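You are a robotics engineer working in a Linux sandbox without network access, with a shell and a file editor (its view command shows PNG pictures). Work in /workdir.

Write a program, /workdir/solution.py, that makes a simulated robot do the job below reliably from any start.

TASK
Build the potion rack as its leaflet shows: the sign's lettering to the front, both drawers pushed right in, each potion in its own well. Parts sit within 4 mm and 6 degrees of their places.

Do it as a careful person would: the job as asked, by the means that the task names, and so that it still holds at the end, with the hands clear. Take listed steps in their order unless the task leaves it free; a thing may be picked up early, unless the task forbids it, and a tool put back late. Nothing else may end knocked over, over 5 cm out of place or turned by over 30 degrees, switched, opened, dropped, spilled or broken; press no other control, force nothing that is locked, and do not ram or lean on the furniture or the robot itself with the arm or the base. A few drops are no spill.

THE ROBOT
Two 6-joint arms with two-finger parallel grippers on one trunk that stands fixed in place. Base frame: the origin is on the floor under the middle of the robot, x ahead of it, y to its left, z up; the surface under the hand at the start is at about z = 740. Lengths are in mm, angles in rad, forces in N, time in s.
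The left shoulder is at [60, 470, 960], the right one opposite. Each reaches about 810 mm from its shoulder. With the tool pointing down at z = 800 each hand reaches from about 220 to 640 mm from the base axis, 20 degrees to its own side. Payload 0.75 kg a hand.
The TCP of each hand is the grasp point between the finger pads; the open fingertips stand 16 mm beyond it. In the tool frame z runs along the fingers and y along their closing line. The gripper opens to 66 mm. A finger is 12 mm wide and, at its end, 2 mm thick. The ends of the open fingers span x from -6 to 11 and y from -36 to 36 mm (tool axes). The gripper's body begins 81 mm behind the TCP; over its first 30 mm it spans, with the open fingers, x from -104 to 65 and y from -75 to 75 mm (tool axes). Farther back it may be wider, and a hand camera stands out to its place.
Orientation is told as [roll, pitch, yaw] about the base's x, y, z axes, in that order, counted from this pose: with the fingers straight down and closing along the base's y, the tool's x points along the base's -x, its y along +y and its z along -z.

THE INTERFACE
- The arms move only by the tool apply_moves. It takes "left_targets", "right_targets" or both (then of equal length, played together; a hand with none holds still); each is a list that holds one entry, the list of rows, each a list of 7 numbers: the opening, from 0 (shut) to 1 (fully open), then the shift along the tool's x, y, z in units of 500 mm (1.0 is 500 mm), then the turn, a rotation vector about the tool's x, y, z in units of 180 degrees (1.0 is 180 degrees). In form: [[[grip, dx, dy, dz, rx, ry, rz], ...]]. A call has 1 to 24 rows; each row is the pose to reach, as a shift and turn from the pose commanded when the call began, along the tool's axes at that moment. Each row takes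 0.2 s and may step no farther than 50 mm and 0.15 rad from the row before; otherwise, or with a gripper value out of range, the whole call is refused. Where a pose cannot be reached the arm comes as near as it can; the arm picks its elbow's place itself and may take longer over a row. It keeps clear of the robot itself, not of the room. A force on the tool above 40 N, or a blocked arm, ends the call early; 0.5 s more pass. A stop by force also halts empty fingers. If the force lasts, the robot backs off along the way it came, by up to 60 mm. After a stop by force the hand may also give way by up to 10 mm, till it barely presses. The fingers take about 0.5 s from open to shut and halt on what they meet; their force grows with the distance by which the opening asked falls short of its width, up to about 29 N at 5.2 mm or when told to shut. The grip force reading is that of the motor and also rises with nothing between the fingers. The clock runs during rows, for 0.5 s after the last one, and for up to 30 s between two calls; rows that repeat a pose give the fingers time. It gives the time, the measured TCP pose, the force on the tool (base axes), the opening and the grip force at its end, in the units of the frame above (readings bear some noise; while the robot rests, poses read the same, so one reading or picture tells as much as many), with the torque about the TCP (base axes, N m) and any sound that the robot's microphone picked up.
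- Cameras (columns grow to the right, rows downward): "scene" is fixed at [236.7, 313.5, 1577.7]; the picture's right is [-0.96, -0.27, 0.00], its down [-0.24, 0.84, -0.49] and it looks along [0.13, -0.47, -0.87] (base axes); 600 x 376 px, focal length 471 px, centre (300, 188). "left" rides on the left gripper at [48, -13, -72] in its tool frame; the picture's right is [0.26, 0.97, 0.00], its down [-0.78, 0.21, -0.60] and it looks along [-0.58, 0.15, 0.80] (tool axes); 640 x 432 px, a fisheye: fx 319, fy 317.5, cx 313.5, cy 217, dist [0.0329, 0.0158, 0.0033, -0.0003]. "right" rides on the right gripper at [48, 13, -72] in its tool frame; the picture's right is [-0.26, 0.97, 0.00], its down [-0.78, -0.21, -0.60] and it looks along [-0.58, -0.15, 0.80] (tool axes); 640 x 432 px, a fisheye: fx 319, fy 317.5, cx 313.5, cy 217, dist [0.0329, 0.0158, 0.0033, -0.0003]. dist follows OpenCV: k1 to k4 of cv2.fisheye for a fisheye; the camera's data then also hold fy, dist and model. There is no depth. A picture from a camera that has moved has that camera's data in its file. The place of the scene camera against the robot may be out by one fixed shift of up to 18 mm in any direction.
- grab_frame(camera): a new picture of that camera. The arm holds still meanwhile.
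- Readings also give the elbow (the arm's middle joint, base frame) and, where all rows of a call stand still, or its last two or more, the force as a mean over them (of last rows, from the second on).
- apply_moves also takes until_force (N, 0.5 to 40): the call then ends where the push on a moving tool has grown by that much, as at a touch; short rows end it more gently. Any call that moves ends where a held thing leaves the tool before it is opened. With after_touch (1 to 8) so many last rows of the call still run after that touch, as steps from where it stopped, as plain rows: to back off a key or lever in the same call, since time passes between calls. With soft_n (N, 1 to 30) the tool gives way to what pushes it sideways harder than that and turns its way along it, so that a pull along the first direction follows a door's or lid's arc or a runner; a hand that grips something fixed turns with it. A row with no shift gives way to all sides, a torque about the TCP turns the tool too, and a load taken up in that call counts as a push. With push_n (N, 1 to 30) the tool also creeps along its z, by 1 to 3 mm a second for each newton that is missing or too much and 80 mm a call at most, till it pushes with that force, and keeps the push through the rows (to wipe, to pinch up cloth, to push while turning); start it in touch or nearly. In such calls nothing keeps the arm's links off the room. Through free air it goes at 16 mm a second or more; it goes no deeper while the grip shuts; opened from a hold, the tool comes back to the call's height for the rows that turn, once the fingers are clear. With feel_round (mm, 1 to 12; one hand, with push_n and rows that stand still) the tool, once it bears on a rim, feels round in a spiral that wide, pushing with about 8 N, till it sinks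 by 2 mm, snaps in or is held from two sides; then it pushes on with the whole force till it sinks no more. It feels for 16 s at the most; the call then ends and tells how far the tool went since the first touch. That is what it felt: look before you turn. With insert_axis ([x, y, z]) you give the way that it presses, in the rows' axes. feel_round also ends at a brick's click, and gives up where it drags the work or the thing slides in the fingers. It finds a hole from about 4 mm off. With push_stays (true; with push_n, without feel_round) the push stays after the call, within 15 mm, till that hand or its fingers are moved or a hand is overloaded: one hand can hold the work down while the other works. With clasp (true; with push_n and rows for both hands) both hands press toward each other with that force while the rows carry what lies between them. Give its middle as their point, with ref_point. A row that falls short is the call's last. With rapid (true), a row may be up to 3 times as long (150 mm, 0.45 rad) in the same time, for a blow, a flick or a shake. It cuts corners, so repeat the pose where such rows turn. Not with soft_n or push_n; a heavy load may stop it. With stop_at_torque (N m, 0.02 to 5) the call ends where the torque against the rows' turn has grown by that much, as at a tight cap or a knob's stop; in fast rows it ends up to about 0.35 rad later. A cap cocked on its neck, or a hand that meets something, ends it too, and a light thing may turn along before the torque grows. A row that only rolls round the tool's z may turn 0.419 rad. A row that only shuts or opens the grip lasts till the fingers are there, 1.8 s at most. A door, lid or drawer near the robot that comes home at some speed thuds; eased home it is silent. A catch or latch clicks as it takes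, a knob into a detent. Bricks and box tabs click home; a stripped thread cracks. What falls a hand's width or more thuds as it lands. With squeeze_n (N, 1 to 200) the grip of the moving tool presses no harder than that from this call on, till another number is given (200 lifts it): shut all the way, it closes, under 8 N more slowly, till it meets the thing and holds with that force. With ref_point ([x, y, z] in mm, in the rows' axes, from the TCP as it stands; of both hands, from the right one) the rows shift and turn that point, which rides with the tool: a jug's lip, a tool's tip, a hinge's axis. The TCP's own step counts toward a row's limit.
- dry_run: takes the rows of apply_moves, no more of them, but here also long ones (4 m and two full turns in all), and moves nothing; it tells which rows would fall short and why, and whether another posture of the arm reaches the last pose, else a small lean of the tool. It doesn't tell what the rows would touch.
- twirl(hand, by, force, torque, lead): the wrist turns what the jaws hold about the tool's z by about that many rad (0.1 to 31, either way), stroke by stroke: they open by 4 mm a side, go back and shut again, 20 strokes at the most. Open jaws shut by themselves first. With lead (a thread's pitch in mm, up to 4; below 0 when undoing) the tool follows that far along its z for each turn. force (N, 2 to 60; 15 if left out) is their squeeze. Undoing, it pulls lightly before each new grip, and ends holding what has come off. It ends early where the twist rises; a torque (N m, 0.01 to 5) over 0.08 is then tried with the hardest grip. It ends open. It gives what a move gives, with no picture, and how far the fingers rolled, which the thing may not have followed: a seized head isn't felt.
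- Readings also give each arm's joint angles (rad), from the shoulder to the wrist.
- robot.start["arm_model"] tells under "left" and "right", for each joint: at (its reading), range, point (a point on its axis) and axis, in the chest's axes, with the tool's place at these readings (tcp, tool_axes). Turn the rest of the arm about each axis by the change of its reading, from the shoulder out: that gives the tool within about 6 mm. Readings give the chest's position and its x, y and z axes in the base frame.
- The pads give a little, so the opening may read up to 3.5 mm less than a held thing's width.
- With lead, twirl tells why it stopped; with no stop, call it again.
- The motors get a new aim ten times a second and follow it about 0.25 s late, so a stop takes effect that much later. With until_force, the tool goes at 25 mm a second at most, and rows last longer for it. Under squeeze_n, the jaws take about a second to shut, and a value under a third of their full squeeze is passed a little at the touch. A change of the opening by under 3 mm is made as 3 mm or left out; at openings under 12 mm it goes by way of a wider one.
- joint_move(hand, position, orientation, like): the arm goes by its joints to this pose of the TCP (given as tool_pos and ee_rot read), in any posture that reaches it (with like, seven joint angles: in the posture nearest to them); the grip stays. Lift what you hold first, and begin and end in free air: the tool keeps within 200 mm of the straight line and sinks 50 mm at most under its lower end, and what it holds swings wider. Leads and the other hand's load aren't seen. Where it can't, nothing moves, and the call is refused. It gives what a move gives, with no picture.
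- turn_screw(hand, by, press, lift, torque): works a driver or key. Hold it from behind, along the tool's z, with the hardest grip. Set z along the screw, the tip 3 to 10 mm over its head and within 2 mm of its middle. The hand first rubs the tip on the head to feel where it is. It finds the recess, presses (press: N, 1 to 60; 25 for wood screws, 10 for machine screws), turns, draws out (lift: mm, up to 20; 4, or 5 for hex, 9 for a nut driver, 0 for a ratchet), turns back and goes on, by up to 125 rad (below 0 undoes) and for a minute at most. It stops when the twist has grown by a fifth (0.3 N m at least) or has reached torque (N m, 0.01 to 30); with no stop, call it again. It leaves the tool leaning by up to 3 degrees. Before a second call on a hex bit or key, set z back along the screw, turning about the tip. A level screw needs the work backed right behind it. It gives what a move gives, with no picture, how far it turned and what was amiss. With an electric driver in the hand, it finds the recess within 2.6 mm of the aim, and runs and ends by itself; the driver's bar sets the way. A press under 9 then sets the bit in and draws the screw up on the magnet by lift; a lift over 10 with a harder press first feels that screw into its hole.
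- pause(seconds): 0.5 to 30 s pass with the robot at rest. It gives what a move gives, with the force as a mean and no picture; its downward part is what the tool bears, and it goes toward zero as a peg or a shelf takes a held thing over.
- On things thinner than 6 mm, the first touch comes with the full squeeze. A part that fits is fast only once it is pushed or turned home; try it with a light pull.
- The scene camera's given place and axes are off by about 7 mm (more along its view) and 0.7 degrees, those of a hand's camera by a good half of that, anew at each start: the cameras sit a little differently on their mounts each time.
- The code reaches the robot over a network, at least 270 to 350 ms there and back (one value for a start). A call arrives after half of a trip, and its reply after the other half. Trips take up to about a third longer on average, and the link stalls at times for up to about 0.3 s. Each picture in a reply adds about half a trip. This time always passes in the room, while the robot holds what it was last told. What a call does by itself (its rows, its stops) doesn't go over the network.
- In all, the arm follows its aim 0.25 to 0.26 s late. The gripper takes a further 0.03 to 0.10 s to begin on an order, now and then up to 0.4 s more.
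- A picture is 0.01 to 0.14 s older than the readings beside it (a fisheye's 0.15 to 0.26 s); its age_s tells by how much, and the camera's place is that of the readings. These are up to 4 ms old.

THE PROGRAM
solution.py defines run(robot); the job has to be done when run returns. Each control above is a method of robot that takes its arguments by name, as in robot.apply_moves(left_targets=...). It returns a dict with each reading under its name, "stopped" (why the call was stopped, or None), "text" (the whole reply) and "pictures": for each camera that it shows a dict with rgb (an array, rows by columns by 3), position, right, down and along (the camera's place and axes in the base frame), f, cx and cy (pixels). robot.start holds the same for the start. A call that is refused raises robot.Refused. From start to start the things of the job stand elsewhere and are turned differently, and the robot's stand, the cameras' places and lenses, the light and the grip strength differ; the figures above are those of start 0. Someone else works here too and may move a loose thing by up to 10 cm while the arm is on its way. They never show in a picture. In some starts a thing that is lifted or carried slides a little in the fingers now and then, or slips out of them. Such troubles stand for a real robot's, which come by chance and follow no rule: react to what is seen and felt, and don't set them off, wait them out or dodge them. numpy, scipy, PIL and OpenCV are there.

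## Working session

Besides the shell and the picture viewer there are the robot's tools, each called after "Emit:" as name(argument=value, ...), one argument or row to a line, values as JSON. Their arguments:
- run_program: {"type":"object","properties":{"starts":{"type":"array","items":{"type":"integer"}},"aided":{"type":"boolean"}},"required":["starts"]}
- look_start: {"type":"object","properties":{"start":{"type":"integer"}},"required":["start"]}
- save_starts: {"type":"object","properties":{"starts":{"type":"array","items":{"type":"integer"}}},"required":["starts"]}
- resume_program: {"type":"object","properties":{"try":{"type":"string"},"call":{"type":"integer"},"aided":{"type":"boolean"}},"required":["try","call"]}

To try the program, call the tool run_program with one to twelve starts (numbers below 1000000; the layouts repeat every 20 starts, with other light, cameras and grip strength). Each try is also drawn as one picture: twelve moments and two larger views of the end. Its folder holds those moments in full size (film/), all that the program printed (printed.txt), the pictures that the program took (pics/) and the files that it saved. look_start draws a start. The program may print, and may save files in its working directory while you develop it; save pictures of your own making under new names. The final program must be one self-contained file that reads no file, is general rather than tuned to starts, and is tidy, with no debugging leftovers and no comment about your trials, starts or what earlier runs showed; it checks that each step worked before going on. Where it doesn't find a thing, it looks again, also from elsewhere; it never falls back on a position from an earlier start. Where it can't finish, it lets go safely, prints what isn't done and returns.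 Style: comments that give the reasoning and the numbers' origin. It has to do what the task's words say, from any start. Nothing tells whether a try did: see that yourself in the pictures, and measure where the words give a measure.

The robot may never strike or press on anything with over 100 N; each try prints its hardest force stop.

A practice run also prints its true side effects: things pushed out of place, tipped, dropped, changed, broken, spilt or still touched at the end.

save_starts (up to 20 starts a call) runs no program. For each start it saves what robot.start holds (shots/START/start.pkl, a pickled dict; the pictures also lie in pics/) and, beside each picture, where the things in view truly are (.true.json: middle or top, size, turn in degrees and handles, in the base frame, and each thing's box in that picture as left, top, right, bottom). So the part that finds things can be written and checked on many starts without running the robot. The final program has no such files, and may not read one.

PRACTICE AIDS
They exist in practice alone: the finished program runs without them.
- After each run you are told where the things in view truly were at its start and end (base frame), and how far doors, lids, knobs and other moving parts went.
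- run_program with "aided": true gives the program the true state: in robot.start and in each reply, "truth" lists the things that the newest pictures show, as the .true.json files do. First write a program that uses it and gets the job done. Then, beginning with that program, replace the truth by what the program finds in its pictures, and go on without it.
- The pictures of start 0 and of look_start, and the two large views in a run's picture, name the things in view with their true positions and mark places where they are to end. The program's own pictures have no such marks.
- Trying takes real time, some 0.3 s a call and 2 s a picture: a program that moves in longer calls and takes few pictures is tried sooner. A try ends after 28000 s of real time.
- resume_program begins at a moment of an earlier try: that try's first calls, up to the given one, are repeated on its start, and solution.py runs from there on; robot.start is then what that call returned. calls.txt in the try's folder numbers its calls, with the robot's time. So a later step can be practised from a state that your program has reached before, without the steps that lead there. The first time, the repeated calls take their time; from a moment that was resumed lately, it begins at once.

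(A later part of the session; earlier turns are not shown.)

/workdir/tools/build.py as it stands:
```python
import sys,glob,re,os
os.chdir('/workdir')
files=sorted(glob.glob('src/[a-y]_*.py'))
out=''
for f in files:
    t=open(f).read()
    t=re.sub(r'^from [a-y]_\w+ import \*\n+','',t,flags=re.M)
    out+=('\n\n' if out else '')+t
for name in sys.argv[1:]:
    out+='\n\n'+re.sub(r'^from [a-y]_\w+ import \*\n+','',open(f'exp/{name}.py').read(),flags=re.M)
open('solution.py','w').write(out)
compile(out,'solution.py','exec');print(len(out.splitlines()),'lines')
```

Emit:
run_program(
  starts=[349,348,346,353,341,356],
  aided=true,
)

```text
start 349: the program ran to its end; ended at 710 s after 278 calls; force stops 0; side effects: none; picture: runs/042_start349/film.png
truly, at the start (base frame, mm): stepped side middle [568.0, 326.0, 831.0], turned 0.0 degrees; bottle tread middle [422.0, 339.0, 756.0], turned 101.0 degrees; herb drawer middle [468.0, -84.0, 766.0], turned 97.0 degrees; stepped side middle [508.0, 314.0, 831.0], turned -180.0 degrees; bottle tread middle [324.0, 251.0, 756.0], turned 79.0 degrees; herb drawer middle [472.0, -198.0, 766.0], turned -105.0 degrees; drawer divider middle [538.0, 218.0, 773.0], turned -90.0 degrees; potions sign middle [571.0, -152.0, 769.0], turned -90.0 degrees; red potion middle [378.0, -177.0, 774.0], turned -90.0 degrees; yellow potion middle [392.0, -80.0, 774.0], turned -134.0 degrees; blue potion middle [353.0, -233.0, 774.0], turned -90.0 degrees; green potion middle [353.0, -121.0, 774.0], turned -90.0 degrees; potion rack plinth middle [478.0, 70.0, 764.0], turned -90.0 degrees; potion rack board middle [453.0, 70.0, 750.0], turned -90.0 degrees; potion rack leaflet middle [728.0, 136.0, 873.0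], turned -87.0 degrees
truly, at the end (base frame, mm): stepped side middle [483.0, 136.0, 837.0], turned -90.0 degrees; bottle tread middle [422.0, 339.0, 756.0], turned 101.0 degrees; herb drawer middle [468.0, -84.0, 766.0], turned 97.0 degrees; stepped side middle [484.0, 5.0, 837.0], turned -90.0 degrees; bottle tread middle [324.0, 251.0, 756.0], turned 79.0 degrees; herb drawer middle [472.0, -198.0, 766.0], turned -105.0 degrees; drawer divider middle [464.0, 71.0, 780.0], turned -90.0 degrees; potions sign middle [571.0, -152.0, 769.0], turned -90.0 degrees; red potion middle [378.0, -177.0, 774.0], turned -90.0 degrees; yellow potion middle [392.0, -80.0, 774.0], turned -134.0 degrees; blue potion middle [353.0, -233.0, 774.0], turned -90.0 degrees; green potion middle [353.0, -121.0, 774.0], turned -90.0 degrees; tea towel middle [598.0, -403.0, 760.0], its own corners [[591.0, -536.0, 741.0], [657.0, -421.0, 742.0], [541.0, -298.0, 741.0], [570.0, -488.0, 759.0]], 23% lying open
[20] DROP side row 5 of 55 at [ 31.6 274.8  90.7  -0.8  -0.2 -90.1]
[21] dropped
[22] the side has slipped out
[104] DROP side row 15 of 15 at [ 7.9 68.1 43.4  2.8 -7.8 -0.1]
[105] dropped
[153] DROP divider row 5 of 25 at [ 76.9 155.  128.    1.6  -2.    3. ]
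[154] dropped
[155] the divider has slipped out
[179] the left arm has stopped in row 9 (left hand): the held thing left the tool; the commanded pose is now the measured one
[180] the divider has slipped out
[277] the rack is built
[278] real 623 s

start 348: the program ran to its end; ended at 798 s after 298 calls; force stops 0; side effects: none; picture: runs/042_start348/film.png
truly, at the start (base frame, mm): stepped side middle [568.0, 126.0, 831.0], turned 0.0 degrees; bottle tread middle [428.0, 95.0, 756.0], turned -90.0 degrees; herb drawer middle [472.0, -301.0, 766.0], turned -80.0 degrees; stepped side middle [508.0, 114.0, 831.0], turned -180.0 degrees; bottle tread middle [317.0, 101.0, 756.0], turned -98.0 degrees; herb drawer middle [472.0, -398.0, 766.0], turned -105.0 degrees; drawer divider middle [538.0, 18.0, 773.0], turned -90.0 degrees; potions sign middle [571.0, -352.0, 769.0], turned -90.0 degrees; red potion middle [378.0, -377.0, 774.0], turned -90.0 degrees; yellow potion middle [397.0, -289.0, 774.0], turned 88.0 degrees; blue potion middle [353.0, -433.0, 774.0], turned -90.0 degrees; green potion middle [353.0, -321.0, 774.0], turned -90.0 degrees; potion rack plinth middle [478.0, -130.0, 764.0], turned -90.0 degrees; potion rack board middle [453.0, -130.0, 750.0], turned -90.0 degrees
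truly, at the end (base frame, mm): stepped side middle [484.0, -197.0, 837.0], turned -90.0 degrees; bottle tread middle [428.0, 95.0, 756.0], turned -90.0 degrees; herb drawer middle [471.0, -301.0, 766.0], turned -80.0 degrees; stepped side middle [483.0, -65.0, 837.0], turned -90.0 degrees; bottle tread middle [317.0, 101.0, 756.0], turned -98.0 degrees; herb drawer middle [472.0, -398.0, 766.0], turned -105.0 degrees; drawer divider middle [464.0, -131.0, 780.0], turned 90.0 degrees; potions sign middle [571.0, -352.0, 769.0], turned -90.0 degrees; red potion middle [378.0, -377.0, 774.0], turned -90.0 degrees; yellow potion middle [397.0, -289.0, 774.0], turned 88.0 degrees; blue potion middle [353.0, -433.0, 774.0], turned -90.0 degrees; green potion middle [353.0, -321.0, 774.0], turned -90.0 degrees; tea towel middle [598.0, -603.0, 760.0], its own corners [[592.0, -735.0, 741.0], [658.0, -621.0, 742.0], [541.0, -498.0, 741.0], [571.0, -687.0, 759.0]], 23% lying open
[28] DROP side row 7 of 20 at [ 70.  242.5 184.5   1.8  -0.3  90.1]
[29] dropped
[30] the side has slipped out
[114] DROP side row 8 of 28 at [-31.6 192.3  90.9 -32.1  -9.9 -63.1]
[115] dropped
[116] the side has slipped out
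[131] things have moved, so the grasp of the side has to be planned anew
[199] the side has slid in the fingers
[241] DROP divider row 14 of 26 at [  7.5  33.5 236.2  -1.1  -8.9  -1.2]
[242] dropped
[243] the divider has slipped out
[296] the rack is built
[298] real 640 s

start 346: the program ran to its end; ended at 1026 s after 364 calls; force stops 0; side effects: none; picture: runs/042_start346/film.png
truly, at the start (base frame, mm): stepped side middle [618.0, 276.0, 831.0], turned 0.0 degrees; bottle tread middle [478.0, 245.0, 756.0], turned -90.0 degrees; herb drawer middle [522.0, -151.0, 766.0], turned -80.0 degrees; stepped side middle [558.0, 264.0, 831.0], turned -180.0 degrees; bottle tread middle [397.0, 217.0, 756.0], turned 98.0 degrees; herb drawer middle [522.0, -248.0, 766.0], turned -105.0 degrees; drawer divider middle [588.0, 168.0, 773.0], turned -90.0 degrees; potions sign middle [621.0, -202.0, 769.0], turned -90.0 degrees; red potion middle [428.0, -227.0, 774.0], turned -90.0 degrees; yellow potion middle [411.0, -115.0, 774.0], turned 18.0 degrees; blue potion middle [418.0, -268.0, 774.0], turned -179.0 degrees; green potion middle [403.0, -171.0, 774.0], turned -90.0 degrees; potion rack board middle [503.0, 20.0, 750.0], turned -90.0 degrees; potion rack plinth middle [528.0, 20.0, 764.0], turned -90.0 degrees
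truly, at the end (base frame, mm): stepped side middle [533.0, 86.0, 837.0], turned -90.0 degrees; bottle tread middle [467.0, 243.0, 756.0], turned -85.0 degrees; herb drawer middle [522.0, -151.0, 766.0], turned -80.0 degrees; stepped side middle [534.0, -46.0, 837.0], turned -90.0 degrees; bottle tread middle [397.0, 217.0, 756.0], turned 98.0 degrees; herb drawer middle [522.0, -248.0, 766.0], turned -105.0 degrees; drawer divider middle [515.0, 20.0, 780.0], turned 90.0 degrees; potions sign middle [621.0, -202.0, 769.0], turned -90.0 degrees; red potion middle [428.0, -227.0, 774.0], turned -90.0 degrees; yellow potion middle [411.0, -115.0, 774.0], turned 18.0 degrees; blue potion middle [418.0, -268.0, 774.0], turned -179.0 degrees; green potion middle [403.0, -171.0, 774.0], turned -90.0 degrees; tea towel middle [648.0, -453.0, 760.0], its own corners [[641.0, -586.0, 741.0], [707.0, -471.0, 742.0], [591.0, -348.0, 741.0], [620.0, -538.0, 759.0]], 23% lying open
[22] DROP side row 22 of 47 at [-35.9 266.   87.6  21.1  54.1 -42.9]
[23] dropped
[24] the side has slipped out
[133] DROP side row 8 of 24 at [ 12.5 145.7  89.    1.8  33.7 102.9]
[134] dropped
[135] the side has slipped out
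[145] things have moved, so the grasp of the side has to be planned anew
[248] DROP divider row 14 of 49 at [ -3.   87.5 425.5 -11.2 -28.  -14.6]
[249] dropped
[250] the divider has slipped out
[363] the rack is built
[364] real 822 s

start 353: the program ran to its end; ended at 448 s after 184 calls; force stops 0; side effects: none; picture: runs/042_start353/film.png
truly, at the start (base frame, mm): stepped side middle [518.0, 326.0, 831.0], turned 0.0 degrees; bottle tread middle [378.0, 295.0, 756.0], turned -90.0 degrees; herb drawer middle [422.0, -101.0, 766.0], turned -80.0 degrees; stepped side middle [458.0, 314.0, 831.0], turned -180.0 degrees; bottle tread middle [311.0, 315.0, 756.0], turned -93.0 degrees; herb drawer middle [422.0, -198.0, 766.0], turned -105.0 degrees; drawer divider middle [488.0, 218.0, 773.0], turned -90.0 degrees; potions sign middle [521.0, -152.0, 769.0], turned -90.0 degrees; red potion middle [328.0, -177.0, 774.0], turned -90.0 degrees; yellow potion middle [328.0, -65.0, 774.0], turned -90.0 degrees; blue potion middle [285.0, -247.0, 774.0], turned -62.0 degrees; green potion middle [303.0, -121.0, 774.0], turned -90.0 degrees; potion rack plinth middle [428.0, 70.0, 764.0], turned -90.0 degrees; potion rack board middle [403.0, 70.0, 750.0], turned -90.0 degrees
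truly, at the end (base frame, mm): stepped side middle [433.0, 137.0, 837.0], turned -90.0 degrees; bottle tread middle [377.0, 295.0, 756.0], turned -90.0 degrees; herb drawer middle [421.0, -101.0, 766.0], turned -80.0 degrees; stepped side middle [433.0, 5.0, 837.0], turned -90.0 degrees; bottle tread middle [310.0, 315.0, 756.0], turned -93.0 degrees; herb drawer middle [421.0, -198.0, 766.0], turned -105.0 degrees; drawer divider middle [413.0, 71.0, 780.0], turned -90.0 degrees; potions sign middle [521.0, -151.0, 769.0], turned -90.0 degrees; red potion middle [328.0, -177.0, 774.0], turned -90.0 degrees; yellow potion middle [327.0, -65.0, 774.0], turned -90.0 degrees; blue potion middle [285.0, -247.0, 774.0], turned -62.0 degrees; green potion middle [303.0, -121.0, 774.0], turned -90.0 degrees; tea towel middle [548.0, -403.0, 760.0], its own corners [[541.0, -536.0, 741.0], [607.0, -421.0, 742.0], [491.0, -298.0, 741.0], [520.0, -488.0, 759.0]], 23% lying open
[19] DROP side row 6 of 51 at [ 32.3 273.7 116.5  -0.7  -1.1 -90.4]
[20] dropped
[21] the side has slipped out
[78] DROP side row 14 of 14 at [ 9.8 68.  43.8  2.9 -7.8 -0.1]
[79] dropped
[126] DROP divider row 6 of 30 at [ 60.  148.1  67.1  -0.6  -0.1  -0.6]
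[127] dropped
[128] the divider has slipped out
[149] the divider has slid in the fingers
[183] the rack is built
[184] real 377 s

start 341: the program ran to its end; ended at 656 s after 272 calls; force stops 0; side effects: none; picture: runs/042_start341/film.png
truly, at the start (base frame, mm): stepped side middle [568.0, 176.0, 831.0], turned 0.0 degrees; bottle tread middle [428.0, 145.0, 756.0], turned -90.0 degrees; herb drawer middle [472.0, -251.0, 766.0], turned -80.0 degrees; stepped side middle [508.0, 164.0, 831.0], turned -180.0 degrees; bottle tread middle [342.0, 14.0, 756.0], turned 81.0 degrees; herb drawer middle [461.0, -358.0, 766.0], turned -31.0 degrees; drawer divider middle [538.0, 68.0, 773.0], turned -90.0 degrees; potions sign middle [571.0, -302.0, 769.0], turned -90.0 degrees; red potion middle [378.0, -327.0, 774.0], turned -90.0 degrees; yellow potion middle [378.0, -215.0, 774.0], turned -90.0 degrees; blue potion middle [340.0, -399.0, 774.0], turned -157.0 degrees; green potion middle [356.0, -261.0, 774.0], turned 135.0 degrees; potion rack plinth middle [478.0, -80.0, 764.0], turned -90.0 degrees; potion rack board middle [453.0, -80.0, 750.0], turned -90.0 degrees
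truly, at the end (base frame, mm): stepped side middle [484.0, -147.0, 837.0], turned -90.0 degrees; bottle tread middle [426.0, 147.0, 756.0], turned -91.0 degrees; herb drawer middle [472.0, -251.0, 766.0], turned -80.0 degrees; stepped side middle [484.0, -14.0, 837.0], turned -90.0 degrees; bottle tread middle [342.0, 14.0, 756.0], turned 81.0 degrees; herb drawer middle [461.0, -358.0, 766.0], turned -31.0 degrees; drawer divider middle [464.0, -81.0, 780.0], turned -89.0 degrees; potions sign middle [571.0, -302.0, 769.0], turned -90.0 degrees; red potion middle [378.0, -327.0, 774.0], turned -90.0 degrees; yellow potion middle [378.0, -215.0, 774.0], turned -90.0 degrees; blue potion middle [340.0, -399.0, 774.0], turned -157.0 degrees; green potion middle [356.0, -261.0, 774.0], turned 135.0 degrees; tea towel middle [598.0, -553.0, 760.0], its own corners [[591.0, -686.0, 741.0], [657.0, -571.0, 742.0], [541.0, -448.0, 741.0], [570.0, -638.0, 759.0]], 23% lying open
[21] DROP side row 14 of 44 at [-24.4 262.3 104.8   6.7  34.4 -83. ]
[22] dropped
[23] the side has slipped out
[106] DROP side row 6 of 21 at [ 74.6 236.3 130.3   2.9   1.4  89.3]
[107] dropped
[108] the side has slipped out
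[196] DROP divider row 22 of 35 at [-30.6 144.9  61.3 -52.2  32.4 150.5]
[197] dropped
[198] the divider has slipped out
[270] the rack is built
[272] real 544 s

start 356: the program ran to its end; ended at 621 s after 263 calls; force stops 0; side effects: none; picture: runs/042_start356/film.png
truly, at the start (base frame, mm): stepped side middle [518.0, 226.0, 831.0], turned 0.0 degrees; bottle tread middle [387.0, 238.0, 756.0], turned 71.0 degrees; herb drawer middle [422.0, -201.0, 766.0], turned -80.0 degrees; stepped side middle [458.0, 214.0, 831.0], turned -180.0 degrees; bottle tread middle [300.0, 195.0, 756.0], turned -90.0 degrees; herb drawer middle [414.0, -299.0, 766.0], turned -160.0 degrees; drawer divider middle [488.0, 118.0, 773.0], turned -90.0 degrees; potions sign middle [521.0, -252.0, 769.0], turned -90.0 degrees; red potion middle [326.0, -295.0, 774.0], turned -94.0 degrees; yellow potion middle [332.0, -152.0, 774.0], turned 13.0 degrees; blue potion middle [303.0, -333.0, 774.0], turned -90.0 degrees; green potion middle [292.0, -218.0, 774.0], turned 24.0 degrees; potion rack plinth middle [428.0, -30.0, 764.0], turned -90.0 degrees; potion rack board middle [403.0, -30.0, 750.0], turned -90.0 degrees
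truly, at the end (base frame, mm): stepped side middle [433.0, -96.0, 837.0], turned -90.0 degrees; bottle tread middle [387.0, 238.0, 756.0], turned 71.0 degrees; herb drawer middle [422.0, -201.0, 766.0], turned -80.0 degrees; stepped side middle [433.0, 36.0, 837.0], turned -90.0 degrees; bottle tread middle [300.0, 195.0, 756.0], turned -90.0 degrees; herb drawer middle [414.0, -299.0, 766.0], turned -160.0 degrees; drawer divider middle [414.0, -31.0, 780.0], turned -89.0 degrees; potions sign middle [521.0, -252.0, 769.0], turned -90.0 degrees; red potion middle [326.0, -295.0, 774.0], turned -94.0 degrees; yellow potion middle [332.0, -152.0, 774.0], turned 13.0 degrees; blue potion middle [303.0, -333.0, 774.0], turned -90.0 degrees; green potion middle [292.0, -218.0, 774.0], turned 24.0 degrees; tea towel middle [548.0, -503.0, 760.0], its own corners [[542.0, -635.0, 741.0], [608.0, -521.0, 742.0], [491.0, -398.0, 741.0], [521.0, -587.0, 759.0]], 23% lying open
[19] DROP side row 5 of 49 at [ 29.6 274.6  83.9  -0.3   0.1 -90.1]
[20] dropped
[21] the side has slipped out
[101] DROP side row 7 of 12 at [-14.3 166.6  79.7   6.3  13.2  82. ]
[102] dropped
[103] the side has slipped out
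[179] DROP divider row 8 of 23 at [ 37.4 122.6 186.6   2.   -2.2   0.4]
[180] dropped
[181] the divider has slipped out
[218] the divider isn't where it was
[261] the rack is built
[263] real 520 s
```

```bash
cd /workdir; sed -n '/^def possible_drags/,/^def seatings/p' src/g_route.py; ./py tools/build.py && ./py tools/names.py | grep -v "unused local"; awk 'length>120' solution.py | wc -l; sed -n 1,45p solution.py; grep -n -i "start\b\|starts\|trial\|run [0-9]\|tried\|earlier run" solution.py | cut -c1-170
```

```text
def possible_drags(bench, part):
    """The shifts by which a low part can slide. It rides up a slope of 2.5 in 6, but not up a step."""
    def room(drag):
        """With the part 3 mm up, what it lies on doesn't count."""
        return np.array([gap(part.shape, shift(*drag + 3 * EZ) @ part.pose, body.shape, body.pose)
                         for body in bench.obstacles(part)])

    needed = np.minimum(room(0 * EX), 2) - 1.5
    is_low = apply(part.pose, part.shape.corners)[:, 2].min() < BOARD_LEVEL + PLINTH_TOP + 5
    for angle in range(0, 360 * bool(is_low), 30):
        drag, step = 0 * EX, 6 * rot(EZ * angle * DEG) @ EX
        for mm in range(6, 121, 6):
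            drag = next((ahead for up in (0, 1.2, 2.5) if (room(ahead := drag + step + up * EZ) > needed).all()), None)
            if drag is None:
                break
            if mm in (30, 60, 120):
                yield drag


def useful_drags(bench, part):
    """First the drags to where a usual grasp gets at the part, the shortest first; then those toward open room."""
    drags, spot = list(possible_drags(bench, part)), next(free_spots(bench, part), bench.board.pose @ shift(-175))
    options = [(holds[0].flaw + np.linalg.norm(drag) / 5, drag) for drag in drags
               if (holds := pickups(bench, part, shift(*drag) @ part.pose))]
    way = spot[:3, 3] - apply(part.pose, part.shape.middle)
    options += [(1000 + np.linalg.norm(way - drag), drag) for drag in drags if way @ drag > 0]
    return [drag for _, drag in sorted(options, key=lambda option: option[0])]


def plan_drag(bench, part):
    """An arm, its tool's pose on top of the part, and the drag; or three times None.

    The part is touched at its middle or ahead of it, so that it follows straight.
    """
    obstacles, best = bench.obstacles(part), (np.inf, None, None)
    for drag in useful_drags(bench, part):
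        steps = STAND_OFF * EZ, *np.linspace(4 * EZ, drag + 4 * EZ, 4)
        for ahead in 0, 35, 70:
            above = apply(part.pose, part.shape.wires.mean(0)) + ahead * unit(drag) + 200 * EZ
            depth = part.shape.cast(apply(inv(part.pose), above), -part.pose[2:3, :3])[0][0]
            tilts = RANDOM.normal(0, (0.4, 0.4, 0), (40 * (depth < np.inf), 3))
            for arm, tilt, yaw in itertools.product(bench.arms, tilts, range(0, 360, 30)):
                tool = pose(above - depth * EZ, rot(tilt) @ rot(EZ * yaw * DEG) @ FINGERS_DOWN) @ shift(*-FINGERTIPS)
                tools = np.array([shift(*step) @ tool for step in steps])
                flaw = posture_flaw(arm, tools).max() + 10 * tilt @ tilt + ahead / 50
                if flaw < best[0]:
                    flaw += crowding(arm, 0, tools, obstacles) + crowding(arm, PEEP, tools[:1], obstacles)
                    best = cheapest([best, (flaw, arm, tool)])
        if best[1]:
            return *best[1:], drag
    return None, None, None


def seatings(bench, part, place, pairs):
2774 lines
unused globals ['potion_solids', 'run']
unused attrs []
long lines []
0
import collections
import functools
import itertools

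import cv2
import numpy as np
from scipy.ndimage import gaussian_filter
from scipy.spatial.transform import Rotation

# ----------------------------------------------------------------------------
# Poses (4 x 4 matrices, mm) and the arms' kinematics
# ----------------------------------------------------------------------------

DEG = np.pi / 180
EX, EY, EZ = np.eye(3)
RANDOM = np.random.default_rng(0)
FINGERS_DOWN = np.diag([-1.0, 1.0, -1.0])  # the tool's axes at roll = pitch = yaw = 0


def rot(vector):
    return cv2.Rodrigues(np.asarray(vector, float))[0]


def rotvec(matrix):
    return Rotation.from_matrix(matrix).as_rotvec()


def pose(at=(0, 0, 0), axes=None):
    result = np.eye(4)
    result[:3, 3] = at
    if axes is not None:
        result[:3, :3] = axes
    return result


def shift(x=0.0, y=0.0, z=0.0):
    return pose((x, y, z))


def turn(axis, degrees):
    return pose(axes=rot(np.asarray(axis) * degrees * DEG))


def inv(a):
    return pose(-a[:3, :3].T @ a[:3, 3], a[:3, :3].T)
98:# Link lengths as they follow from the joints' points in robot.start["arm_model"].
215:            points, start = np.vstack(rings).astype(float), len(corners)
234:                edges += [(start + a, start + b, (k + 0.5) / samples, index, *normals[0], *normals[1])
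783:    start, tries = part.local, []
786:        part.local, part.doubt = start @ np.linalg.matrix_power(from_twist(stray / 64), 64), doubt
896:        self.kinematics = Kinematics(robot.start["arm_model"][name], robot.start["chest position"])
900:        self.note(robot.start)
901:        mount = inv(self.read) @ camera_pose(robot.start["pictures"][name])
1389:        coarse = [start]
1407:    random, start, limits = np.random.default_rng(0), arm.q, arm.kinematics.limits
1408:    ends = [(q, room_at(bench, arm, q)) for q in (start, goal)]
1409:    outs = [way_out(bench, arm, q) for q in (start, goal)]
1416:            corners = np.array([start, outs[0], first, stray if strays else first, last, outs[1], goal])
2404:# Taking stock: at the start, and after every mishap
2435:        picture = bench.robot.start["pictures"][arm.name]
```

```bash
cd /workdir && wc -l solution.py && md5sum solution.py && ./py tools/build.py && md5sum solution.py && ./py tools/names.py | grep -v "unused local"; ls; df -h /workdir | tail -1
```

```text
2774 solution.py
90c3a01ef52c5b8d51b0d639efa85113  solution.py
2774 lines
90c3a01ef52c5b8d51b0d639efa85113  solution.py
unused globals ['potion_solids', 'run']
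unused attrs []
long lines []
exp
pics
py
runs
shots
solution.py
src
start0
tmp
tools
/dev/vda        252G  7.7G   74G  10% /
```

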